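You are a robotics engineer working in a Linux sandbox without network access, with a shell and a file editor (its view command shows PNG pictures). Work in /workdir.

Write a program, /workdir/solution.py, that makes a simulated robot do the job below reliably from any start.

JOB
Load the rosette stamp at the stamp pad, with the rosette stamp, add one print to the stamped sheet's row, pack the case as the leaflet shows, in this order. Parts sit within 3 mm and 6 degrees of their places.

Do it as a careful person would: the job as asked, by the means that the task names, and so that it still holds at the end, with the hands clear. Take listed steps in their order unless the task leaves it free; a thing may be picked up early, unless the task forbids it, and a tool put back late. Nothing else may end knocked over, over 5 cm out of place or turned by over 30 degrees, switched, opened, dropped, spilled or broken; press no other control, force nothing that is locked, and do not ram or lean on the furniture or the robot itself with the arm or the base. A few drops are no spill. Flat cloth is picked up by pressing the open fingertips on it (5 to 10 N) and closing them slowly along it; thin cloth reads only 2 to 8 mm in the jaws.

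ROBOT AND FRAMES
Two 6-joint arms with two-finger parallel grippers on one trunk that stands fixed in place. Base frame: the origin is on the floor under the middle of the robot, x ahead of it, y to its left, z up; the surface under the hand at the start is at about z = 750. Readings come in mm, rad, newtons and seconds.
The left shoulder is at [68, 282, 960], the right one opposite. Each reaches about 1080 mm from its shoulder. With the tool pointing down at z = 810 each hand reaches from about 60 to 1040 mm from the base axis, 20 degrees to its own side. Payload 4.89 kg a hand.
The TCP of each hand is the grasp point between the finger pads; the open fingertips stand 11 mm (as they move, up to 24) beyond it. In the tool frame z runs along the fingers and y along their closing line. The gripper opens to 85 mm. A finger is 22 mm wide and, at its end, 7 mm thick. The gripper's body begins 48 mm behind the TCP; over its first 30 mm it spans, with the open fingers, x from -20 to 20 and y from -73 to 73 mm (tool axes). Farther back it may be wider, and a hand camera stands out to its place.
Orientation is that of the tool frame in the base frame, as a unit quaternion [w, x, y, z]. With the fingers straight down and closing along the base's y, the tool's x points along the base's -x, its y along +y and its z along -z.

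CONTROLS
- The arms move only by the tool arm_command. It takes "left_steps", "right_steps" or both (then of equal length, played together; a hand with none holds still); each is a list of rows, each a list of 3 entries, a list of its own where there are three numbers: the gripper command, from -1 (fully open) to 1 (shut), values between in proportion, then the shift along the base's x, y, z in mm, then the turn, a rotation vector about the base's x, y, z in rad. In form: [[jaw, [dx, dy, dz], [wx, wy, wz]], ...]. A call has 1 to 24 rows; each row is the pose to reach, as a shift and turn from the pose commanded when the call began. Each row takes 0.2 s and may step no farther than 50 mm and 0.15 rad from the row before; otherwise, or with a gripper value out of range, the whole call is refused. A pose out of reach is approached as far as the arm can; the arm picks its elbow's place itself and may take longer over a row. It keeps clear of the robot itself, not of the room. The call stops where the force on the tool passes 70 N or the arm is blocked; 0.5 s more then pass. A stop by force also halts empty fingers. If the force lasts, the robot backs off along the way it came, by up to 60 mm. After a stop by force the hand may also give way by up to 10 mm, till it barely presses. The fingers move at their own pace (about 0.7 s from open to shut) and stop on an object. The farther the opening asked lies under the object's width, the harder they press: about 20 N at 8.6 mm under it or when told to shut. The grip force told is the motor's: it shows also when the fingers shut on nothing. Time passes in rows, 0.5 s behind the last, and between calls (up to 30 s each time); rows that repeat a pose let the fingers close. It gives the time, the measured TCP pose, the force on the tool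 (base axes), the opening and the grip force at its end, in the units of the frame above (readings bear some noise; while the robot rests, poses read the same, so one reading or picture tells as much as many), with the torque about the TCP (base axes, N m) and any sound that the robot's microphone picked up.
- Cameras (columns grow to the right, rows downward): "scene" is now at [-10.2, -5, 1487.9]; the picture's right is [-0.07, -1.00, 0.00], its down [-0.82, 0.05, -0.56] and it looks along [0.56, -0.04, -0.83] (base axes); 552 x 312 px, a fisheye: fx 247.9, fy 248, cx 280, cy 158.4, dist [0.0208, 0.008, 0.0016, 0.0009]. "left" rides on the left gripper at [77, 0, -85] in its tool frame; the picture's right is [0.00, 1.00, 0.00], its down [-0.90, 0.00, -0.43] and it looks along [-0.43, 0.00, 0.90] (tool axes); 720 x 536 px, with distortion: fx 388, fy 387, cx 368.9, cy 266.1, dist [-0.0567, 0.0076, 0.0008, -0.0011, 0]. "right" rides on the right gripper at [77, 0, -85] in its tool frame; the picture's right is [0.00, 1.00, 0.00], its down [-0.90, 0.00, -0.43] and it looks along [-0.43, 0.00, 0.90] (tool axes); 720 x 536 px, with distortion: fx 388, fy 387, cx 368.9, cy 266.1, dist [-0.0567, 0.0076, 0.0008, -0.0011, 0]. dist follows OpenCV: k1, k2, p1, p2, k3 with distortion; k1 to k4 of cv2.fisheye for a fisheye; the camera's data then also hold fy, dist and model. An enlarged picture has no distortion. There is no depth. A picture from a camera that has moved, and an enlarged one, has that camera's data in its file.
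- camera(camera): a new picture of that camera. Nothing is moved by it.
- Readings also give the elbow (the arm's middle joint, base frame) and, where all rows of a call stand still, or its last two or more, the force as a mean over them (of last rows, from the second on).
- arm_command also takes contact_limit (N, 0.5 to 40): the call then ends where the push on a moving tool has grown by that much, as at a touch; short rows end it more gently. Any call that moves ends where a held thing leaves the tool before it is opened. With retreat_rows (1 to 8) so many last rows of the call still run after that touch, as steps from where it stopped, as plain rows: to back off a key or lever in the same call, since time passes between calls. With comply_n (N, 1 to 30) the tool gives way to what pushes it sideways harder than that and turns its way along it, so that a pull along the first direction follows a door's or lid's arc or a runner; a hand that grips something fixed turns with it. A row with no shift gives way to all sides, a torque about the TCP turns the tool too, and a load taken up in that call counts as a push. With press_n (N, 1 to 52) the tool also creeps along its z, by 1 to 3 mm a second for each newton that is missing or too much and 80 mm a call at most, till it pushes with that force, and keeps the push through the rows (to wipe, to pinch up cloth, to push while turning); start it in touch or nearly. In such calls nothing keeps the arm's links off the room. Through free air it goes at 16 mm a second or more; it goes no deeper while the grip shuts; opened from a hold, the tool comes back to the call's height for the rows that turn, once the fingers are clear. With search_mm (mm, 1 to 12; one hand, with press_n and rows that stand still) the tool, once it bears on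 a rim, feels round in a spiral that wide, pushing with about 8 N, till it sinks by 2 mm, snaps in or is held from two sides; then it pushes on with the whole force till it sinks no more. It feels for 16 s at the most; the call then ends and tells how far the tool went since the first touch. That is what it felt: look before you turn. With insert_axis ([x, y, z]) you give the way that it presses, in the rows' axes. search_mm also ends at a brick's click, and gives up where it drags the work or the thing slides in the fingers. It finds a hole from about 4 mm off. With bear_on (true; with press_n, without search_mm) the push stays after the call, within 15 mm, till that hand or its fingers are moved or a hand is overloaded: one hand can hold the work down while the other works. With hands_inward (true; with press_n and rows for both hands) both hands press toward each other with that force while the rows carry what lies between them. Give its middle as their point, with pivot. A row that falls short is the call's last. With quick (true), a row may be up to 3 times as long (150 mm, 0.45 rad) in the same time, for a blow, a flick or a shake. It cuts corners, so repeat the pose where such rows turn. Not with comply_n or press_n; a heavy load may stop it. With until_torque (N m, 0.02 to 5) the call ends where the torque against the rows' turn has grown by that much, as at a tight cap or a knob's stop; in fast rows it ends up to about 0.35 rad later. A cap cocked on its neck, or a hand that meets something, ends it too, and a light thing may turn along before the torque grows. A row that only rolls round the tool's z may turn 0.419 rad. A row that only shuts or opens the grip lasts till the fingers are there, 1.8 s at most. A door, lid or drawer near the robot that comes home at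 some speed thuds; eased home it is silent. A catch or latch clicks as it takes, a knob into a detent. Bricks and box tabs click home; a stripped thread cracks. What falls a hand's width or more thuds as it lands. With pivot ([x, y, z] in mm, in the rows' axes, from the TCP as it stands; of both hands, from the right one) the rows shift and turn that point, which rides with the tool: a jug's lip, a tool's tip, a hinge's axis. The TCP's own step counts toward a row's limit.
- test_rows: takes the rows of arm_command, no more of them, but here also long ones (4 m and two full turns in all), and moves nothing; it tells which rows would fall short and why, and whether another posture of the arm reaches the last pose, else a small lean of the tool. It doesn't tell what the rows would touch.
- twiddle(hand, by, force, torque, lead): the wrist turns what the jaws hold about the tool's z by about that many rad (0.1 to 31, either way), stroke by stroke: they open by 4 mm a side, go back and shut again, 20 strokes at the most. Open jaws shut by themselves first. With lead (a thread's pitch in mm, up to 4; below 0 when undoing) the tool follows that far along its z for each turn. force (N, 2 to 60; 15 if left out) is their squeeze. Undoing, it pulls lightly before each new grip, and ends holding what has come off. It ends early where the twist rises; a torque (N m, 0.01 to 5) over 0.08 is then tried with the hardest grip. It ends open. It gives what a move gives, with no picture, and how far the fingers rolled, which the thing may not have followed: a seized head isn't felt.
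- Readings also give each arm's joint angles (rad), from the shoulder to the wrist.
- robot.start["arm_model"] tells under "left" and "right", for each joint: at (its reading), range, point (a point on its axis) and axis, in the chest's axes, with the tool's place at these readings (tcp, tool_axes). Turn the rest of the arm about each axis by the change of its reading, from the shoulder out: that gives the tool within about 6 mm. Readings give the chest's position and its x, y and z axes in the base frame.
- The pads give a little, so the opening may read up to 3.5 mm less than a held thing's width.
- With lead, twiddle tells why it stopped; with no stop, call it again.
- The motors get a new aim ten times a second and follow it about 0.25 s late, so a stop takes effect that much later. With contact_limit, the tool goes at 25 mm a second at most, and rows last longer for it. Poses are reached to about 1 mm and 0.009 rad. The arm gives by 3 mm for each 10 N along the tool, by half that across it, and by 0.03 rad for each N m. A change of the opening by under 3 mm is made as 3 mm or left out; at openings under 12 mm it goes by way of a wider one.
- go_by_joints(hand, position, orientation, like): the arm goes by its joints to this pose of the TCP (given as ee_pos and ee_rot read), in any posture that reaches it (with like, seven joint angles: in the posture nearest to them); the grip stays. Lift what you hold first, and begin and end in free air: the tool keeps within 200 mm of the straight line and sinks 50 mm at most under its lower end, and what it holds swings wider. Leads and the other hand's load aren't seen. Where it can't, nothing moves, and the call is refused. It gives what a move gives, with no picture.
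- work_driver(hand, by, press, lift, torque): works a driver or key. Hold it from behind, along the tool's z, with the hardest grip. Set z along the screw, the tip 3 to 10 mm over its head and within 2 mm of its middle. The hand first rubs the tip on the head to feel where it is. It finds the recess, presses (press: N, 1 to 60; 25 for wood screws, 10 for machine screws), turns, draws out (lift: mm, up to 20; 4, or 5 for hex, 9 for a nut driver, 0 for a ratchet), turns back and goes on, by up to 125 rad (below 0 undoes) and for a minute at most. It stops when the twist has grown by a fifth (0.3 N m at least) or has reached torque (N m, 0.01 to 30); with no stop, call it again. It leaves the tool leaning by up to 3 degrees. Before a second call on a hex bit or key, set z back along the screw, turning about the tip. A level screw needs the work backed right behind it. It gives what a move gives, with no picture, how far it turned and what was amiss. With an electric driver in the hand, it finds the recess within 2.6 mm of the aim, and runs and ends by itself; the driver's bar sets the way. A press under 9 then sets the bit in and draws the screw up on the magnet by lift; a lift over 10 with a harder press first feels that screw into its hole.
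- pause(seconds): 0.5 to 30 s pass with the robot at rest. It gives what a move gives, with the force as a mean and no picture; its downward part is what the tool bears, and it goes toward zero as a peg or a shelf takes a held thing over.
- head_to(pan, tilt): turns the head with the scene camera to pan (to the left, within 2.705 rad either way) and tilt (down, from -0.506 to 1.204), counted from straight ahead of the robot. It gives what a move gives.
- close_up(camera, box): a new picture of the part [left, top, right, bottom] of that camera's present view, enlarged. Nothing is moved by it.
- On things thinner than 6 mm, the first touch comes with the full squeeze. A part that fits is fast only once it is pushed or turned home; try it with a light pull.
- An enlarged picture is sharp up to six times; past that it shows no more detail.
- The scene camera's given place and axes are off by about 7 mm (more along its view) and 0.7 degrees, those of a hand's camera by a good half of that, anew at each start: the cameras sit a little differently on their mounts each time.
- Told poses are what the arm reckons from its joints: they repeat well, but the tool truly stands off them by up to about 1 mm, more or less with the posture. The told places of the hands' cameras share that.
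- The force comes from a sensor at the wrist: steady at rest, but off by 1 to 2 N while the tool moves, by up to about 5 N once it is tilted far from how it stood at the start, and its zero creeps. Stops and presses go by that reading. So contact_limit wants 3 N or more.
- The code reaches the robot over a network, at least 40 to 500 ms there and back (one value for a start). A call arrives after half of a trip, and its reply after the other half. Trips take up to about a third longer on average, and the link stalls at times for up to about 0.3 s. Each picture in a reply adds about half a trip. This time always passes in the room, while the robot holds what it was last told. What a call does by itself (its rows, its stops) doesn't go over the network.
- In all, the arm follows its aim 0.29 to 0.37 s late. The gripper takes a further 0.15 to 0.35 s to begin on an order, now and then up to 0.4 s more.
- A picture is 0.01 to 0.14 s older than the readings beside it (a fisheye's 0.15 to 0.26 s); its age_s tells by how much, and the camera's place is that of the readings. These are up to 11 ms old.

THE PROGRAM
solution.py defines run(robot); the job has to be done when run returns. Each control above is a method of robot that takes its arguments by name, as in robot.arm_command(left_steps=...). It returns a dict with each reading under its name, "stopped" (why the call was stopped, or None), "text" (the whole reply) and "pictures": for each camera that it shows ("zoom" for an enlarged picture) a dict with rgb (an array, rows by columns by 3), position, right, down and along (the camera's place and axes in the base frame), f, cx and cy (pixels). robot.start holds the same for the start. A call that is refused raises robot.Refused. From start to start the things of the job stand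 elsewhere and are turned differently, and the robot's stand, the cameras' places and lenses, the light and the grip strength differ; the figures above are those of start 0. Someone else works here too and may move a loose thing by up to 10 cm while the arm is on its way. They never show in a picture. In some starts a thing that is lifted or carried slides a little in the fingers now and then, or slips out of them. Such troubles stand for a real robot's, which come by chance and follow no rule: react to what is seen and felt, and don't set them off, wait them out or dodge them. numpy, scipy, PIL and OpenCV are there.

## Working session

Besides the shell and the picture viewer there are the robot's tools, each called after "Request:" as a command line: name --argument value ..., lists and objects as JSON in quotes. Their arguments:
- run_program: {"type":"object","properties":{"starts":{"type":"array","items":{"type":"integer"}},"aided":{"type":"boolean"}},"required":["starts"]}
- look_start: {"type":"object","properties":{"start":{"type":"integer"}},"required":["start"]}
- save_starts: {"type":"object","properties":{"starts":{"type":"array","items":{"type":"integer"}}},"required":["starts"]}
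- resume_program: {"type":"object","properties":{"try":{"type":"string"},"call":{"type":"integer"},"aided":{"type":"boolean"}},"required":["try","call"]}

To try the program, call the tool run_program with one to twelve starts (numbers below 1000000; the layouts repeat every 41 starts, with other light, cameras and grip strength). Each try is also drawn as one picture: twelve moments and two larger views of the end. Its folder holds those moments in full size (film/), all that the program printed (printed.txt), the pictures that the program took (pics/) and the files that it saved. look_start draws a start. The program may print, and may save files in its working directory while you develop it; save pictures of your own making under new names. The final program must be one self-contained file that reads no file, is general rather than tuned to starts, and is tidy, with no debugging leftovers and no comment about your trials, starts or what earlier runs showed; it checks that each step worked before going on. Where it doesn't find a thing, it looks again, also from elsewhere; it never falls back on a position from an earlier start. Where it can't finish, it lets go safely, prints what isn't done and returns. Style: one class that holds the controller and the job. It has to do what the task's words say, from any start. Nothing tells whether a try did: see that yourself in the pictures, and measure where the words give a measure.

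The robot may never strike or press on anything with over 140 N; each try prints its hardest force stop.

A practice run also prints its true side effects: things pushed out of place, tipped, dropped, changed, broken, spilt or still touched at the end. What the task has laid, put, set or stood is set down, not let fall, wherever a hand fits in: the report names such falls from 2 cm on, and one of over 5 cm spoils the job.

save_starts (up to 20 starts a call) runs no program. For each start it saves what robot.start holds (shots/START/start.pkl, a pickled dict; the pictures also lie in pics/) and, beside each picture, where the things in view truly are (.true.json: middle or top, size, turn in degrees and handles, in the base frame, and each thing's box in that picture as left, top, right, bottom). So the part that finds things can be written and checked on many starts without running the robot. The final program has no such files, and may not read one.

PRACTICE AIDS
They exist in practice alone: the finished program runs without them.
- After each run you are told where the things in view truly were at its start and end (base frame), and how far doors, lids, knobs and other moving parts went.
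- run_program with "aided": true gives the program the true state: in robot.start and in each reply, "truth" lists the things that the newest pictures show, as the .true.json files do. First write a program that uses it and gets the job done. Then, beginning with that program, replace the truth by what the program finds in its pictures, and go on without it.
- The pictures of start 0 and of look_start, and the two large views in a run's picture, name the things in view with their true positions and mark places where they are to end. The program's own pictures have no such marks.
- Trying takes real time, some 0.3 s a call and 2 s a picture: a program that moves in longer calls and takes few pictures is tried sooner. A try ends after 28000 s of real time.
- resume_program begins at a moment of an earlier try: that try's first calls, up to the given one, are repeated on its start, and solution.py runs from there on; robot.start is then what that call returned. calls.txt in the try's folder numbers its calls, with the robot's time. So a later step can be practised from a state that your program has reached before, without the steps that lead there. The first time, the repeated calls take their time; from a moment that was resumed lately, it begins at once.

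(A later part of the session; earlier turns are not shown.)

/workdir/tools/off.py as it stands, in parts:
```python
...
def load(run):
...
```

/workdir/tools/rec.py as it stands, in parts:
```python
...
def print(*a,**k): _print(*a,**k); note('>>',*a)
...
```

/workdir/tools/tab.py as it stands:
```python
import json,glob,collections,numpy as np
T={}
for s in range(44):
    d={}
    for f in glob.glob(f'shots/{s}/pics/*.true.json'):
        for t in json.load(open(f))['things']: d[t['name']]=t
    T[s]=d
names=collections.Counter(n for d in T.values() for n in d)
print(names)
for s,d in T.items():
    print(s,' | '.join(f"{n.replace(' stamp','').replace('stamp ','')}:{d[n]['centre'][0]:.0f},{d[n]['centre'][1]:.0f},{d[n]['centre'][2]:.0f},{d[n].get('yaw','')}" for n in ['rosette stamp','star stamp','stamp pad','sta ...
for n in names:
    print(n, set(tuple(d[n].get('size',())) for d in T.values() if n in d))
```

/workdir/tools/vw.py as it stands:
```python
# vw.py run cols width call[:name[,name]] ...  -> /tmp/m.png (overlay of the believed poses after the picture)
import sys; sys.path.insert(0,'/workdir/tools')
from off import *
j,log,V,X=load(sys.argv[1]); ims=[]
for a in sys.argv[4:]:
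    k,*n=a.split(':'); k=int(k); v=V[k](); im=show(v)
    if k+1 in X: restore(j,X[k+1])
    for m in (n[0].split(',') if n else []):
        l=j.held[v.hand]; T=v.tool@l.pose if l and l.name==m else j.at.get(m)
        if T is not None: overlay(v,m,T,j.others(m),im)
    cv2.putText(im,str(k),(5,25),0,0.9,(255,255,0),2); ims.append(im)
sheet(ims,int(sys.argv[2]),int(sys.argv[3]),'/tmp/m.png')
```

```bash
cd /workdir; cat > /tmp/b.py <<'E'
import sys,pickle,numpy as np
np.set_printoptions(precision=2,suppress=True,linewidth=200)
pairs=[];short=[]
for run in sys.argv[1:]:
    log,X=pickle.load(open(f'/workdir/runs/{run}/log.pkl','rb'))
    for h in('left','right'):
        seg=[];segs=[];cmd=np.array(log[0][2][h+'_ee_pos'])
        for k,(n,a,r) in enumerate(log):
            if n=='arm_command' and h+'_steps' in a:
                rows=a[h+'_steps']; cmd=cmd+rows[-1][1]
                if r['stopped']:
                    segs.append(seg); seg=[]; cmd=np.array(r[h+'_ee_pos']); continue
                seg.append((k,np.array(rows[-1][1]),np.array(r[h+'_ee_pos'])-cmd,'contact_limit' in a,r[h+'_ft_force'][2]))
        segs.append(seg)
        for s in segs:
            if len(s)<8: continue
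            m=np.mean([x[2] for x in s],0)
            if len(pairs)<30:
                for x in s: print(x[0],x[1],x[2]-m,x[3])
                print()
            for a,b in zip(s,s[1:]):
                if np.linalg.norm(b[1])>1 and abs(b[4])<3 and abs(a[4])<3:
                    pairs.append(np.r_[a[2]-m,b[2]-m,np.linalg.norm(b[1]),b[3]])
P=np.array(pairs); print(len(P),P[:,:3].std(0))
for name,sel in(('all',P[:,6]>0),('short',P[:,6]<12),('mid',(P[:,6]>12)&(P[:,6]<40))):
    print(name,sel.sum(),[round(np.corrcoef(P[sel,i],P[sel,i+3])[0,1],2) for i in range(3)],P[sel,3:6].std(0),(P[sel,3:6]-P[sel,:3]).std(0))
E
python3 /tmp/b.py 019_start29 019_start3 019_start23 019_start8 014_start0 019_start1
```

```text
1 [-165.3  321.6   12.4] [ 0.18  0.32 -0.62] False
15 [ 217.29 -745.99  -66.55] [-0.31 -0.19 -0.57] False
17 [ 17.44 -37.97 -90.86] [ 0.15 -0.02  0.09] False
19 [-1.01 18.68 -4.33] [-0.34 -0.11  0.22] False
21 [19.35 -0.28  3.54] [-0.29  0.07  0.18] False
23 [129.38 320.92 101.16] [-0.18  0.25 -0.58] False
25 [ 34.9  -73.1  -34.86] [-0.28 -0.35 -0.12] False
27 [115.98  36.68 -82.9 ] [-0.06  0.47 -0.53] False
30 [-120.35  218.99  118.46] [ 0.4  -0.12  0.11] False
32 [-194.72 -253.98   -0.6 ] [-0.39 -0.04 -0.19] False
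34 [235.16 346.08   0.26] [0.06 0.38 0.05] False
36 [  13.77  -50.83 -134.04] [ 0.49  0.11 -0.62] False
38 [-12.91 -60.81 -31.45] [ 0.19  0.22 -0.46] False
40 [ -0.08   0.21 -50.15] [-0.12  0.41  0.09] True
41 [0. 0. 0.] [-0.12  0.41  0.19] False
42 [ 0.  0. 34.] [0.38 0.31 0.19] False
43 [-199.6  -247.77    5.84] [ 0.28 -0.12 -0.45] False
45 [  0.5    0.62 -27.54] [ 0.28  0.26 -0.41] False
46 [  0.    -0.38 -16.54] [-0.02 -0.46  2.33] True
47 [0. 0. 0.] [-0.12 -0.46  2.33] False
48 [ 0.  0. 60.] [-0.02 -0.46 -0.27] False
49 [-36.42  13.22 160.  ] [-0.11  0.22  0.23] False
51 [ 250.7   296.88 -137.53] [-0.01 -0.16 -0.44] False
53 [-33.86 -14.59 -33.49] [-0.25 -0.07 -0.15] False
55 [-216.62 -282.68  170.9 ] [-0.23 -0.38 -0.35] False
57 [ 251.02  297.39 -136.83] [ 0.15 -0.07 -0.03] False
59 [-21.66 -15.99 136.66] [-0.1  -0.28  0.21] False
61 [  95.24   11.98 -134.5 ] [-0.24  0.04 -0.59] False
63 [-24.36 -15.62 -35.66] [0.52 0.16 0.08] False
65 [ -1.21  -0.02 -50.15] [ 0.23 -0.13 -0.38] True
66 [0. 0. 0.] [ 0.23 -0.13  0.12] False
67 [ 0.  0. 34.] [ 0.23 -0.03  0.72] False
68 [-302.57 -159.41    6.77] [-0.3   0.08 -0.24] False
70 [  1.14   0.53 -26.7 ] [-0.25 -0.14 -0.14] False

2 [-94.5  148.42 -52.94] [-0.4   0.21 -0.43] False
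4 [  97.64 -122.17  -96.76] [ 0.46  0.27 -0.97] False
6 [-56.58  18.71  -7.73] [ 0.34 -0.14 -0.64] False
8 [58.49  7.52  7.94] [ 0.15  0.04 -0.38] False
10 [50.63 95.64 96.26] [ 0.22  0.2  -0.65] False
12 [ 101.8  -101.6   -70.89] [ 0.62 -0.2  -0.56] False
14 [-485.2 -319.1  127.7] [-0.08  0.7  -0.46] False
77 [ 490.3   764.93 -175.1 ] [ 0.12  0.16 -0.56] False
78 [  0.    0.  -36.9] [ 0.22  0.26 -0.66] False
80 [ -0.19   1.37 -49.76] [-0.48  0.19 -0.4 ] True
81 [0. 0. 0.] [-0.48  0.09 -0.4 ] False
82 [ 0.  0. 34.] [-0.08  0.19 -0.8 ] False
83 [-230.07  -58.27    7.73] [-0.11  0.26 -0.62] False
86 [  0.72   1.   -27.23] [-0.14 -0.14 -0.19] False
87 [ 0.02  0.4  -4.93] [-0.16 -0.35  2.04] True
88 [ 0.    0.   -2.15] [ 0.04 -0.25  4.09] False
89 [0. 0. 0.] [ 0.24 -0.05  4.09] False
90 [ 0.  0. 36.] [ 0.24 -0.15 -0.81] False
91 [ 359.4  -127.83   -1.81] [-0.46  0.08 -0.5 ] False
94 [  0.39   0.18 -33.84] [ 0.25  0.19 -0.66] False
95 [-0.71 -0.12 -6.84] [-0.33 -0.39 -0.52] True
96 [0. 0. 0.] [-0.33 -0.29 -0.52] False
97 [ 0.  0. 60.] [ 0.07  0.11 -0.32] False
100 [ 7.16  1.6  -0.79] [-0.2   0.71 -0.23] False
101 [  0.26  -0.6  -42.09] [ 0.14  0.01 -0.24] False
102 [-0.34  0.7  -4.49] [ 0.58 -0.19  0.66] True
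103 [ 0.   0.  -2.5] [ 0.28 -0.59  2.96] False
104 [ 0.   0.  -2.3] [ 0.28 -0.59  5.16] False
105 [0. 0. 0.] [ 0.28 -0.59  5.16] False
106 [ 0.  0. 36.] [ 0.18 -0.09 -0.54] False
107 [-5.57 -1.2  18.94] [ 0.05  0.31 -0.08] False
109 [ -0.94  -0.49 -14.28] [-0.11 -0.   -0.3 ] False
111 [ -0.08   0.31 -49.45] [-0.33 -0.21 -0.85] True
112 [0. 0. 0.] [-0.33 -0.11 -0.85] False
113 [ 0.  0. 34.] [-0.03  0.09 -1.05] False
114 [-1.86 -0.8  39.53] [ 0.23 -0.01  0.12] False
117 [-348.86   23.5   131.36] [-0.01 -0.11 -0.43] False
119 [ -34.25  -67.04 -164.3 ] [ 0.04  0.13 -0.73] False
121 [  0.51  -0.94 -33.67] [ 0.23  0.16 -0.66] False
122 [-0.19 -0.04 -7.07] [-0.07 -0.1  -0.69] True
123 [0. 0. 0.] [-0.07 -0.1  -0.69] False
124 [ 0.  0. 60.] [-0.27 -0.1  -0.59] False
125 [ 45.   210.41  27.  ] [-0.07 -0.21 -0.39] False
126 [  0.    -0.   -18.63] [-0.17  0.09 -0.86] False
128 [-13.28 -34.4  -33.44] [ 0.51  0.29 -0.72] False
130 [ -0.87  -0.21 -49.22] [-0.22 -0.01 -0.4 ] True
131 [0. 0. 0.] [-0.02 -0.01  0.1 ] False
132 [ 0.  0. 34.] [-0.42 -0.11 -1.5 ] False
133 [  53.21 -330.69    8.54] [-0.13  0.18 -0.74] False
136 [ -0.07   0.15 -22.53] [-0.26  0.13 -0.81] False

758 [0.35 0.72 2.15]
all 758 [np.float64(0.4), np.float64(0.75), np.float64(0.82)] [0.35 0.73 2.15] [0.38 0.52 1.29]
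short 35 [np.float64(0.07), np.float64(0.05), np.float64(0.77)] [0.26 0.28 0.49] [0.37 0.36 0.33]
mid 237 [np.float64(0.37), np.float64(0.83), np.float64(0.97)] [0.3  0.57 1.63] [0.34 0.32 0.41]
```

```bash
cd /workdir; grep -n -A16 "PLACED pad" runs/019_start23/trace.txt runs/019_start29/trace.txt | cut -d: -f2- | cut -c1-170 | sed 's/runs.019_//'; grep "PLACED lid" runs/01[49]*/trace.txt
```

```text
45:#122 t268 PLACED pad True [ 0.82 -0.16  0.57] 0.07 0.01
start23/trace.txt-46-#124 t273 exam lid True [537.4 -6.2 750.8 | 23.0 t0.0] 1.00 true [538.0, -6.0] 750.0 23.0 t0
start23/trace.txt-47-#124 t273 grip lid ('right', [0.0, -0.0, 0.0], [52.0, 0.0, 25.0])
start23/trace.txt-48-#126 t278  still lid True [537.6 -6.1 750.3 | 23.0 t0.0] 0.99 true [538.0, -6.0] 750.0 23.0 t0
start23/trace.txt-49-#131 t290  still case True [599.3 -310.1 750.2 | 91.6 t0.0] 1.00 true [600.0, -310.0] 750.0 92.0 t0
start23/trace.txt-50-#132 t290  hold lid [0.68 0.09 0.32] [ 0.03 -0.29  0.14] 0.96 63.1 true [603.0, -378.0] 792.0 91.0 t0
start23/trace.txt-51-#134 t296  feel True [ 0.08 -0.38  3.77] [ 0.4 -0.5  0.1]
start23/trace.txt-52-#137 t300  still case True [599.7 -309.8 750.2 | 91.6 t0.0] 1.00 true [600.0, -310.0] 750.0 92.0 t0
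start23/trace.txt-53-#138 t300  hold lid [ 0.01 -0.06  0.01] [-0.01 -0.02 -0.01] 0.96 63.1 true [603.0, -377.0] 792.0 92.0 t0
start23/trace.txt-54-#140 t306  feel True [-0.14  0.38  3.34] [-0.3  0.  -0.7]
start23/trace.txt-55-#143 t310  still case True [599.8 -309.9 750.1 | 91.6 t0.0] 1.00 true [600.0, -310.0] 750.0 92.0 t0
start23/trace.txt-56-#144 t310  hold lid [ 0.07 -0.21 -0.03] [ 0.1  -0.07  0.03] 0.95 63.1 true [603.0, -377.0] 792.0 92.0 t0
start23/trace.txt-57-#146 t317  feel True [0.54 0.1  0.49] [ 0.5 -0.2  0.9]
start23/trace.txt-58-#150 t325 exam lid True [603.8 -376.4 758.3 | 91.8 t0.0] 1.00 true [604.0, -377.0] 758.0 92.0 t0
start23/trace.txt-59-#150 t325  still case True [599.7 -309.3 749.9 | 91.6 t0.0] 1.00 true [600.0, -310.0] 750.0 92.0 t0
start23/trace.txt-60-#150 t325 PLACED lid True [ 0.33 -0.68  0.85] 0.20 0.01
start23/trace.txt-61-#153 t335  still case True [599.4 -308.3 749.8 | 90.9 t0.0] 1.00 true [600.0, -310.0] 750.0 92.0 t0
--
55:#141 t307 PLACED pad True [0.36 0.34 0.18] 0.19 0.01
start29/trace.txt-56-#143 t312 exam lid True [587.6 -60.1 750.7 | -21.7 t0.0] 1.00 true [588.0, -60.0] 750.0 -22.0 t0
start29/trace.txt-57-#143 t312 grip lid ('right', [0.0, -0.0, 0.0], [52.0, 0.0, 25.0])
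start29/trace.txt-58-#145 t318  still lid True [587.3 -59.6 750.6 | -21.7 t0.0] 1.00 true [588.0, -60.0] 750.0 -22.0 t0
start29/trace.txt-59-#150 t330  still case True [648.5 -345.9 750.6 | -90.7 t0.1] 0.99 true [648.0, -346.0] 750.0 -91.0 t0
start29/trace.txt-60-#151 t330  hold lid [0.35 0.38 0.11] [-0.08 -0.22 -0.07] 0.95 63.2 true [648.0, -278.0] 791.0 -90.0 t0
start29/trace.txt-61-#153 t335  feel True [-0.12 -0.48  5.48] [ 0.  -0.4  1.4]
start29/trace.txt-62-#156 t339  still case True [648.2 -345.9 750.5 | -90.7 t0.1] 1.00 true [648.0, -346.0] 750.0 -91.0 t0
start29/trace.txt-63-#157 t339  hold lid [-0.12 -0.24 -0.03] [-0.01 -0.08 -0.09] 0.95 63.2 true [648.0, -279.0] 791.0 -91.0 t0
start29/trace.txt-64-#159 t345  feel True [-0.43 -0.2   3.62] [ 0.1 -0.5  1.5]
start29/trace.txt-65-#162 t348  still case True [648.1 -345.6 750.5 | -90.7 t0.1] 0.99 true [648.0, -346.0] 750.0 -91.0 t0
start29/trace.txt-66-#163 t348  hold lid [0.16 0.04 0.04] [-0.01  0.08 -0.01] 0.95 63.2 true [649.0, -279.0] 791.0 -91.0 t0
start29/trace.txt-67-#165 t355  feel True [0.81 0.32 1.83] [ 0.1 -0.7  1.7]
start29/trace.txt-68-#169 t363 exam lid True [648.9 -278.5 759.2 | -90.4 t0.0] 0.99 true [649.0, -278.0] 758.0 -91.0 t1
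start29/trace.txt-69-#169 t363  still case True [648.4 -346.0 750.4 | -90.7 t0.0] 1.00 true [648.0, -346.0] 750.0 -91.0 t0
start29/trace.txt-70-#169 t363 PLACED lid True [0.29 0.81 1.25] 0.05 0.01
start29/trace.txt-71-#171 t366 exam rosette True [567.9 -129.2 750.7 | -22.1 t0.0] 1.00 true [568.0, -129.0] 750.0 158.0 t0
runs/014_start0/trace.txt:#125 t266 PLACED lid True [-0.36  0.34  0.85] 0.01 0.01
runs/014_start0/trace.txt:#244 t510 PLACED lid True [-0.38  0.46  0.41] 0.00 0.01
runs/014_start1/trace.txt:#124 t259 PLACED lid True [-0.4  -0.    0.66] -0.18 0.00
runs/019_start23/trace.txt:#150 t325 PLACED lid True [ 0.33 -0.68  0.85] 0.20 0.01
runs/019_start23/trace.txt:#271 t590 PLACED lid True [ 0.61 -1.07  0.75] 0.21 0.02
runs/019_start29/trace.txt:#169 t363 PLACED lid True [0.29 0.81 1.25] 0.05 0.01
runs/019_start29/trace.txt:#286 t600 PLACED lid True [-0.07  1.12  0.87] 0.12 0.01
runs/019_start3/trace.txt:#199 t414 PLACED lid True [0.37 0.63 0.76] -0.33 0.01
runs/019_start3/trace.txt:#361 t728 PLACED lid True [-0.28  0.92 -0.09] -0.27 0.02
runs/019_start37/trace.txt:#164 t370 PLACED lid True [-0.38 -0.1   0.81] -0.06 0.01
```

```bash
cd /workdir; sed -n 18,103p runs/019_start1/trace.txt | cut -c1-170
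```

```text
#61 t133  feel True [0.16 0.12 1.19] [ 0.7 -0.5  1.5]
#65 t139 exam rosette True [835.2 107.9 751.4 | 49.0 t0.0] 1.00 true [835.0, 108.0] 750.0 -130.0 t0
#65 t139 grip rosette ('left', [-90.0, -14.0, 0.0], [0.0, 6.0, 37.0])
#67 t143  still rosette True [834.5 107.8 751.0 | 49.0 t0.0] 0.99 true [835.0, 108.0] 750.0 -130.0 t0
#72 t154  still pad True [554.2 104.3 751.1 | -24.7 t0.0] 0.98 true [554.0, 104.0] 750.0 -25.0 t0
#73 t154  hold rosette [ 0.28 -0.46  0.06] [ 0.92  0.19 -0.24] 0.89 13.1 true [553.0, 102.0] 791.0 -114.0 t2
#75 t159  feel False [ 0.06 -0.17  0.28] [-0.9  0.3  5.5]
#79 t166 pressed [1.0, 5.5, 9.9, 12.0, 12.0, 0.1]
#81 t170  still sheet True [772.2 -40.0 750.4 | -90.5 t0.0] 1.00 
#82 t170  hold rosette [ 0.12  0.12 -0.31] [-0.6  -0.5  -0.89] 0.80 13.1 true [906.0, -26.0] 791.0 -120.0 t0
#84 t176  feel False [-0.34  0.18  0.92] [-0.6 -0.3  1.9]
#87 t180  still sheet False [772.2 -40.0 750.4 | -90.5 t0.0] 0.05 
#89 t182 exam sheet True [770.8 -34.2 750.6 | -87.8 t0.0] 0.94 
#91 t185 exam rosette True [905.5 -26.1 751.7 | 58.4 t0.0] 0.99 true [906.0, -26.0] 750.0 -121.0 t0
#91 SETBACK the stamp does not stand in the row
>> Trying again: the stamp does not stand in the row.
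#93 t188 exam rosette True [905.5 -26.3 751.4 | 58.4 t0.0] 0.98 true [906.0, -26.0] 750.0 -121.0 t0
#93 t188 grip rosette ('left', [-90.0, -14.0, 0.0], [0.0, 6.0, 37.0])
#95 t191  still rosette True [905.3 -26.3 751.5 | 58.4 t0.0] 0.98 true [906.0, -26.0] 750.0 -121.0 t0
#100 t203  still pad True [553.9 103.7 751.2 | -24.7 t0.0] 0.99 true [554.0, 104.0] 750.0 -25.0 t0
#101 t203  hold rosette [-0.08 -0.25  0.3 ] [-0.91  0.27  0.23] 0.98 13.1 true [554.0, 103.0] 790.0 -114.0 t1
#103 t208  feel False [-0.03  0.33  0.22] [ 0.7 -0.7  4.6]
#106 t213 pressed [0.9, 4.6, 10.5, 10.5, 0.3]
#108 t218  still sheet False [770.8 -34.2 750.6 | -87.8 t0.0] 0.51 
#110 t221 exam sheet True [770.8 -33.7 750.6 | -87.8 t0.0] 0.96 
#112 t224  still sheet False [770.8 -33.7 750.6 | -87.8 t0.0] 0.51 
#114 t227 exam sheet True [770.7 -34.0 750.6 | -87.8 t0.0] 0.94 
#116 t231  still sheet False [770.7 -34.0 750.6 | -87.8 t0.0] 0.50 
#118 t234 exam sheet True [770.1 -34.2 750.7 | -87.8 t0.0] 0.95 
#120 t237  still sheet False [770.1 -34.2 750.7 | -87.8 t0.0] 0.51 
#122 t240 exam sheet True [771.6 -34.1 750.5 | -87.9 t0.0] 0.96 
#124 t244  still sheet False [771.6 -34.1 750.5 | -87.9 t0.0] 0.51 
#126 t247 exam sheet True [771.0 -33.8 750.7 | -87.8 t0.0] 0.95 
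#126 SETBACK the sheet does not stay where it was seen
>> Trying again: the sheet does not stay where it was seen.
#128 t251  still pad True [553.6 103.7 751.0 | -24.6 t0.0] 0.97 true [554.0, 104.0] 750.0 -24.0 t0
#129 t251  hold rosette [ 0.05 -0.   -0.02] [ 0.3   0.05 -0.08] 0.91 13.1 true [554.0, 103.0] 791.0 -114.0 t0
#131 t256  feel False [ 0.1  -0.69  0.62] [-0.4  0.3  5.7]
#134 t261 pressed [1.0, 5.7, 12.1, 12.2, 0.1]
#136 t265  still sheet False [771.0 -33.8 750.7 | -87.8 t0.0] 0.51 
#138 t269 exam sheet True [771.8 -34.1 750.6 | -87.9 t0.0] 0.95 
#140 t272  still sheet False [771.8 -34.1 750.6 | -87.9 t0.0] 0.52 
#142 t275 exam sheet True [772.6 -34.0 750.6 | -87.8 t0.0] 0.96 
#144 t278  still sheet False [772.6 -34.0 750.6 | -87.8 t0.0] 0.51 
#146 t282 exam sheet True [772.3 -34.2 750.6 | -87.9 t0.0] 0.95 
#148 t285  still sheet False [772.3 -34.2 750.6 | -87.9 t0.0] 0.51 
#150 t288 exam sheet True [772.8 -33.8 750.6 | -87.8 t0.0] 0.96 
#152 t291  still sheet False [772.8 -33.8 750.6 | -87.8 t0.0] 0.50 
#154 t295 exam sheet True [772.7 -34.0 750.7 | -87.8 t0.0] 0.95 
#154 SETBACK the sheet does not stay where it was seen
>> Trying again: the sheet does not stay where it was seen.
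#156 t298  still pad True [552.8 104.5 751.2 | -24.6 t0.0] 0.97 true [553.0, 104.0] 750.0 -24.0 t0
#157 t298  hold rosette [0.06 0.12 0.03] [ 0.26 -0.04 -0.07] 0.93 13.1 true [554.0, 103.0] 791.0 -114.0 t0
#159 t303  feel False [ 0.23 -0.07  0.01] [-1.  -0.3  5.8]
#162 t309 pressed [1.0, 5.8, 10.4, 10.3, 0.4]
#164 t313  still sheet False [772.7 -34.0 750.7 | -87.8 t0.0] 0.50 
#166 t316 exam sheet True [772.3 -33.8 750.6 | -87.9 t0.0] 0.94 
#168 t320  still sheet False [772.3 -33.8 750.6 | -87.9 t0.0] 0.53 
#170 t323 exam sheet True [770.5 -34.2 750.6 | -87.8 t0.0] 0.95 
#172 t326  still sheet False [770.5 -34.2 750.6 | -87.8 t0.0] 0.50 
#174 t329 exam sheet True [771.3 -34.2 750.6 | -87.9 t0.0] 0.96 
#176 t332  still sheet False [771.3 -34.2 750.6 | -87.9 t0.0] 0.51 
#178 t336 exam sheet True [770.9 -34.1 750.7 | -87.8 t0.0] 0.96 
#180 t339  still sheet False [770.9 -34.1 750.7 | -87.8 t0.0] 0.50 
#182 t342 exam sheet True [770.4 -34.1 750.6 | -87.9 t0.0] 0.95 
#182 SETBACK the sheet does not stay where it was seen
>> Trying again: the sheet does not stay where it was seen.
#184 t346  still pad True [553.1 103.8 751.0 | -24.5 t0.0] 0.95 true [553.0, 104.0] 750.0 -24.0 t0
#185 t346  hold rosette [ 0.02 -0.17  0.03] [ 0.21  0.03 -0.06] 0.96 13.1 true [553.0, 104.0] 791.0 -114.0 t0
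#187 t350  feel False [-0.13 -0.03  0.6 ] [-0.8 -0.5  5.9]
#190 t356 pressed [1.0, 5.9, 10.6, 10.7, 0.3]
#192 t360  still sheet False [770.4 -34.1 750.6 | -87.9 t0.0] 0.50 
#194 t364 exam sheet True [770.5 -34.0 750.6 | -87.8 t0.0] 0.96 
#196 t367  still sheet False [770.5 -34.0 750.6 | -87.8 t0.0] 0.50 
#198 t370 exam sheet True [770.5 -34.0 750.7 | -87.9 t0.0] 0.96 
#200 t373  still sheet False [770.5 -34.0 750.7 | -87.9 t0.0] 0.51 
#202 t377 exam sheet True [770.4 -33.8 750.6 | -87.8 t0.0] 0.95 
#204 t380  still sheet False [770.4 -33.8 750.6 | -87.8 t0.0] 0.51 
#206 t383 exam sheet True [770.4 -33.9 750.5 | -87.8 t0.0] 0.95 
#208 t386  still sheet False [770.4 -33.9 750.5 | -87.8 t0.0] 0.50 
#210 t390 exam sheet True [770.8 -34.2 750.4 | -87.8 t0.0] 0.96 
#210 SETBACK the sheet does not stay where it was seen
>> Stopped: the sheet does not stay where it was seen.
>> Not done: load the rosette stamp and add the print; make room for packing; pack the pad; pack the lid; pack the rosette; pack the star; find the stamps in the tray; pa
#212 t398  feel True [ 353.27 -128.63  -11.2 ] [-0.5 -1.1  2.7]
>> real 706 cpu 27 pictures 83 98
```

```bash
cd /workdir; python3 tools/vw.py 019_start1 2 640 81:sheet 87:sheet 108:sheet 110:sheet
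```

```text
(no output)
```

View /tmp/m.png

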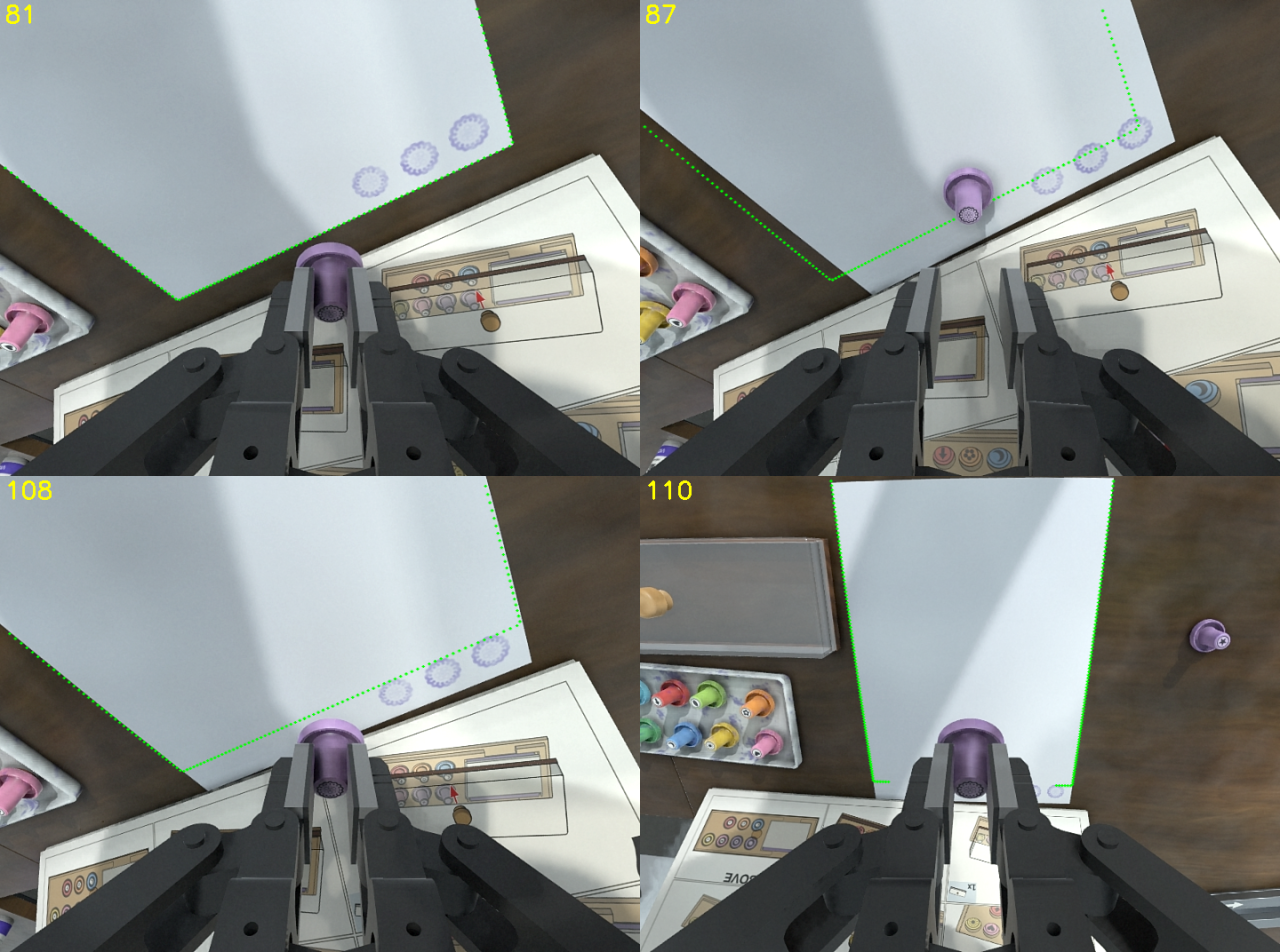

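```bash
cd /workdir; sed -n 1,82p runs/019_start37/trace.txt | cut -c1-150 | grep -v -E "still|feel|hold ros"; python3 tools/tab.py | sed -n '1p;39p'
```

```text
#9 t20 calib right [ 2.17 -2.35  8.31] [ 7.05 -1.67  1.34  6.34] [446.7 -150.6 750.1 | 127.3 t0.0]
#13 t30 exam hood True [627.2 -147.2 750.2 | -90.3 t0.0] 0.97 true [627.0, -148.0] 750.0 -90.0 t0
#22 t54 calib left [-1.61 -2.6  -1.69] [-2.58 -6.11 -2.83  4.36] [446.9 -151.4 750.3 | 127.8 t0.0]
#26 t63 exam sheet True [673.0 109.9 750.6 | 89.8 t0.0] 1.00 
#29 t66 prints ([-88.5 133. ] [-39.5 133.5] [-64.5 133.5])
#33 t73 spot [438.1 140.3 750.0 | 0.0 t0.0]
#37 t81 exam lid True [757.1 378.7 753.6 | -72.3 t0.0] 0.97 true [757.0, 378.0] 752.0 -72.0 t0
#37 t81 grip lid ('left', [180.0, -0.0, 0.0], [-52.0, 0.0, 25.0])
#44 t101  hold lid [0.69 0.45 0.02] [ 0.19  0.11 -0.1 ] 1.00 63.1 true [439.0, 140.0] 791.0 162.0 t0
#50 t114 spot [450.1 252.3 750.0 | 0.0 t0.0]
#52 t118 exam pad True [758.3 379.1 750.4 | -72.0 t0.0] 0.86 true [758.0, 378.0] 750.0 -72.0 t0
#52 t118 grip pad ('left', [180.0, -0.0, 0.0], [0.0, -0.0, 23.0])
   #58 STOP stopped in row 24 (left hand): the held thing left the tool; the commanded pose is now the measured one
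#58 SETBACK the pad slipped out of the fingers
>> Trying again: the pad slipped out of the fingers.
#60 t141 spot [370.1 48.3 750.0 | 0.0 t0.0]
#62 t145 exam pad False guess [449.5 252.3 750.0 | 162.0 t0.0] 0.12 true [466.0, 261.0] 750.0 171.0 t0
#66 t154 exam pad True [465.9 260.6 750.5 | 171.7 t0.0] 0.89 true [466.0, 261.0] 750.0 171.0 t0
#66 t154 grip pad ('left', [180.0, -0.0, 0.0], [0.0, -0.0, 23.0])
#73 t170  hold pad [ 0.37  0.44 -0.24] [-0.12  0.02  0.05] 0.94 60.4 true [370.0, 48.0] 791.0 162.0 t0
#79 t184 exam rosette True [754.2 264.3 751.2 | 87.0 t0.0] 1.00 true [754.0, 264.0] 750.0 87.0 t0
#79 t184 grip rosette ('left', [-135.0, 0.0, 0.0], [0.0, 0.0, 35.0])
#93 t214 pressed [-1.0, 7.8, 7.9, 10.5, 10.3, -0.6]
#109 t244 pressed [0.0, 0.1, 3.5, 7.5, 11.1, 10.9, 0.1]
#111 t247 exam rosette True [805.5 124.1 751.9 | 119.6 t0.0] 0.99 true [805.0, 124.0] 750.0 120.0 t0
#111 t247 grip rosette ('left', [-150.0, 0.0, 0.0], [0.0, 0.0, 35.0])
#119 t261 prints ([-39.17 133.33] [-64.67 133.83] [-14.67 133.33])
#122 t272 exam pad True [369.1 47.4 750.3 | 161.3 t0.0] 0.76 true [370.0, 47.0] 750.0 162.0 t0
#122 t272 grip pad ('right', [180.0, -0.0, 0.0], [0.0, -0.0, 23.0])
#130 t289  hold pad [ 0.66  0.99 -0.22] [-0.03  0.24  0.27] 0.85 60.4 true [489.0, -206.0] 791.0 128.0 t0
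#136 t305 exam pad True [487.6 -204.5 756.5 | 127.3 t0.0] 0.87 true [488.0, -206.0] 756.0 128.0 t0
#136 t305 PLACED pad True [-0.63  0.43  0.52] 0.07 0.02
#138 t309 exam lid True [437.9 139.7 750.6 | 161.3 t0.0] 1.00 true [439.0, 140.0] 750.0 162.0 t0
#138 t309 grip lid ('right', [180.0, -0.0, 0.0], [-52.0, 0.0, 25.0])
#144 SETBACK the fingers did not close on the lid
>> Trying again: the fingers did not close on the lid.
#146 t329 exam lid False guess [438.1 141.0 750.4 | 161.3 t0.0] 0.10 true [351.0, 93.0] 750.0 162.0 t0
#150 t336 exam lid True [350.4 93.7 750.4 | 161.3 t0.0] 1.00 true [351.0, 93.0] 750.0 162.0 t0
#150 t336 grip lid ('right', [180.0, -0.0, 0.0], [-52.0, 0.0, 25.0])
#158 t355  hold lid [0.93 0.25 0.31] [ 0.01 -0.04 -0.37] 1.00 63.1 true [488.0, -204.0] 791.0 128.0 t0
#164 t370 exam lid True [489.1 -204.0 758.3 | 127.3 t0.0] 1.00 true [490.0, -205.0] 758.0 128.0 t0
#164 t370 PLACED lid True [-0.38 -0.1   0.81] -0.06 0.01
#174 t394 exam rosette True [427.2 -159.0 757.1 | 127.6 t0.0] 1.00 true [427.0, -159.0] 756.0 128.0 t0
#174 t394 PLACED rosette True [0.57 0.51 0.97] -0.14 0.00
#176 t398 exam star False guess [771.0 -69.5 750.0 | 0.0 t0.0] 1.00 true [630.0, 311.0] 750.0 26.0 t0
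#180 t405 exam star False guess [768.0 -81.5 750.0 | 0.0 t0.0] 1.00 true [630.0, 311.0] 750.0 26.0 t0
#184 t413 exam star False guess [768.5 -84.5 750.0 | 0.0 t0.0] 1.00 true [630.0, 311.0] 750.0 26.0 t0
#188 t420 exam star False guess [771.0 -78.0 750.0 | 0.0 t0.0] 1.00 true [630.0, 311.0] 750.0 26.0 t0
#192 t428 exam star False guess [769.5 -88.0 750.0 | 0.0 t0.0] 1.00 true [630.0, 311.0] 750.0 26.0 t0
#196 t435 exam star False guess [430.0 -159.5 750.0 | 0.0 t0.0] 1.00 true [630.0, 311.0] 750.0 26.0 t0
#198 t439 exam star False guess [389.5 -105.5 750.0 | 0.0 t0.0] 1.00 true [630.0, 311.0] 750.0 26.0 t0
>> real 804 cpu 32 pictures 70 112
Counter({'rosette stamp': 44, 'stamped sheet': 44, 'stamp case': 44, 'stamp pad lid': 44, 'star stamp': 44, 'sun stamp': 44, 'moon stamp': 44, 'flower stamp': 44, 'arrow stamp': 44, 'clear hood': 44, 'heart stamp': 43, 'stamp pad': 42, 'drop stamp': 42, 'leaf stamp': 42, 'invoice': 34, 'picture stamp tray': 29, 'tick stamp': 20, 'phrase stamp': 2, 'rocker blotter': 1, 'seal press lever': 1, 'seal press die': 1, 'phrase stamp wheel': 1})
37 rosette:754,264,763,87.0 | star:630,311,763,26.0 | pad:758,379,757,-72.0 | stamped sheet:672,110,750, | case:447,-151,756,128.0 | clear hood:627,-148,778,-90.0 | picture tray:755,-153,756,-86.0
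```

```bash
cd /workdir; python3 tools/tab.py | sed -n '2,42p' | sed 's/stamped //; s/clear //; s/picture //; s/,7[5-7][0-9],/,/g; s/\.0//g' | cut -c1-170; python3 tools/vw.py 019_start37 3 480 31 178 176
```

```text
0 rosette:869,141,-109 | star:627,168,-60 | pad:818,233,-59 | sheet:772,9, | case:561,-235,-85 | hood:706,-248,-82
1 rosette:835,108,-130 | star:752,164,61 | pad:925,215,-89 | sheet:772,-41, | case:552,-278,-93 | hood:736,-277,-89 | tray:852,-299,-92
2 rosette:846,258,-105 | star:690,266,90 | pad:718,374,-26 | sheet:722,109, | case:516,-160,-86 | hood:663,-157,-86 | tray:805,-125,-90
3 rosette:964,96,-119 | star:715,178,-159 | pad:887,194,-64 | sheet:822,-41, | case:614,-314,-73 | hood:774,-290,-90
4 rosette:828,293,-148 | star:627,243,140 | pad:774,418,-56 | sheet:722,109, | case:548,-129,-92 | hood:693,-127,-90
5 rosette:826,183,-93 | star:652,221,103 | pad:856,296,-29 | sheet:722,59, | case:563,-219,-91 | hood:679,-181,-92 | tray:800,-190,-94
6 rosette:799,270,-120 | star:624,306,-90 | pad:845,359,-79 | sheet:722,109, | case:498,-143,-83 | hood:680,-152,-83 | tray:805,-125,-90
7 rosette:863,46,-100 | star:718,94,-141 | pad:839,141,-41 | sheet:722,-90, | case:514,-356,-114 | hood:684,-358,-88
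8 rosette:931,107,-140 | star:800,131,100 | sheet:822,-41, | case:640,-300,-103 | hood:785,-279,-92 | tray:905,-275,-90
9 rosette:884,212,-128 | star:700,194,73 | pad:816,305,-57 | sheet:822,9, | case:646,-260,-96 | hood:783,-245,-88
10 rosette:854,97,-129 | star:747,91,-51 | pad:834,232,-91 | sheet:722,-41, | case:517,-308,-101 | hood:666,-309,-99
11 rosette:910,147,-136 | star:751,146,-153 | pad:908,247,-58 | sheet:822,9, | case:616,-248,-81 | hood:769,-234,-86 | tray:905,-225,-90
12 rosette:830,216,-116 | star:604,216,-41 | pad:755,344,-83 | sheet:722,59, | case:526,-214,-91 | hood:641,-197,-89 | tray:800,-159,-96
13 rosette:857,194,-102 | star:710,195,-61 | pad:796,317,-55 | sheet:722,59, | case:501,-215,-92 | hood:645,-205,-80
14 rosette:861,200,-113 | star:798,235,3 | pad:808,352,-52 | sheet:722,59, | case:500,-210,-85 | hood:660,-187,-107 | tray:805,-175,-90
15 rosette:860,106,-120 | star:705,76,-122 | pad:818,196,-40 | sheet:772,-91, | case:559,-371,-93 | hood:695,-346,-99 | tray:854,-316,-86
16 rosette:869,103,-138 | star:789,102,-132 | sheet:772,-41, | case:586,-282,-88 | hood:724,-298,-88 | tray:856,-285,-90
17 rosette:909,263,-116 | star:786,247,-164 | pad:883,400,-60 | sheet:822,109, | case:602,-152,-79 | hood:781,-130,-92
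18 rosette:911,178,-109 | star:723,224,-58 | pad:795,246,-88 | sheet:772,9, | case:593,-261,-91 | hood:710,-255,-87 | tray:842,-250,-97
19 rosette:790,52,12 | star:564,89,36 | pad:827,166,-89 | sheet:672,-90, | case:448,-338,-105 | hood:613,-354,-92
20 rosette:876,44,-129 | star:788,97,-26 | pad:830,191,-65 | sheet:772,-90, | case:615,-337,-92 | hood:732,-332,-91 | tray:847,-346,-89
21 rosette:850,273,-140 | star:689,237,156 | pad:961,317,-41 | sheet:822,59, | case:599,-191,-105 | hood:771,-201,-86 | tray:896,-191,-88
22 rosette:960,215,-49 | star:753,238,-166 | pad:823,352,-63 | sheet:822,59, | case:638,-201,-98 | hood:785,-212,-93
23 rosette:875,140,-143 | star:759,93,-31 | pad:779,210,-81 | sheet:772,-41, | case:600,-310,92 | hood:726,-295,-86
24 rosette:957,142,-134 | star:799,162,-26 | pad:879,303,-58 | sheet:822,9, | case:632,-240,-90 | hood:789,-237,-89 | tray:905,-225,-90
25 rosette:888,147,106 | star:722,152,-51 | pad:773,253,-37 | sheet:772,9, | case:577,-237,-86 | hood:710,-229,-90 | tray:855,-224,-88
26 rosette:869,205,-112 | star:737,225,-52 | pad:812,333,-67 | sheet:822,9, | case:658,-249,-94 | hood:774,-246,-89 | tray:898,-261,-92
27 rosette:907,99,-127 | star:738,109,123 | pad:782,247,-64 | sheet:772,-41, | case:598,-292,-90 | hood:720,-291,-88
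28 rosette:887,267,-121 | star:627,253,-22 | pad:806,396,-98 | sheet:772,109, | case:553,-148,-97 | hood:698,-150,-101 | tray:841,-139,-94
29 rosette:826,106,-144 | star:914,50,-133 | pad:815,217,-66 | sheet:822,-91, | case:648,-346,-91 | hood:792,-344,-90 | tray:905,-325,-90
30 rosette:874,88,-118 | star:791,91,-80 | pad:812,180,-85 | sheet:772,-91, | case:558,-347,-64 | hood:730,-338,-95 | tray:859,-302,-90
31 rosette:676,139,-101 | star:618,114,-71 | pad:762,176,-82 | sheet:672,-90, | case:445,-333,49 | hood:627,-348,-90 | tray:751,-363,-86
32 rosette:878,166,-114 | star:757,176,81 | pad:853,256,-86 | sheet:772,9, | case:585,-237,-82 | hood:725,-237,96
33 rosette:901,196,-138 | star:778,226,-122 | pad:851,365,-96 | sheet:822,60, | case:636,-200,-103 | hood:784,-193,-95
34 rosette:784,228,-111 | star:589,278,29 | pad:712,364,-43 | sheet:672,59, | case:475,-205,-98 | hood:619,-184,-88 | tray:743,-195,-91
35 rosette:756,204,-113 | star:616,228,-170 | pad:801,298,-48 | sheet:722,59, | case:520,-211,-69 | hood:673,-188,-89 | tray:800,-164,-83
36 rosette:841,268,-112 | star:783,239,172 | pad:818,407,-75 | sheet:772,109, | case:596,-133,-95 | hood:720,-147,-89 | tray:844,-137,-83
37 rosette:754,264,87 | star:630,311,26 | pad:758,379,-72 | sheet:672,110, | case:447,-151,128 | hood:627,-148,-90 | tray:755,-153,-86
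38 rosette:813,262,-122 | star:866,243,-175 | pad:917,355,-93 | sheet:772,109, | case:603,-154,-82 | hood:733,-163,-88 | tray:855,-125,-90
39 rosette:876,221,-106 | star:787,240,-77 | pad:879,315,-30 | sheet:822,9, | case:616,-261,-94 | hood:792,-253,-91 | tray:907,-219,-91
40 rosette:900,259,-154 | star:784,288,-167 | pad:885,377,-75 | sheet:772,109, | case:546,-118,78 | hood:695,-148,-90
```

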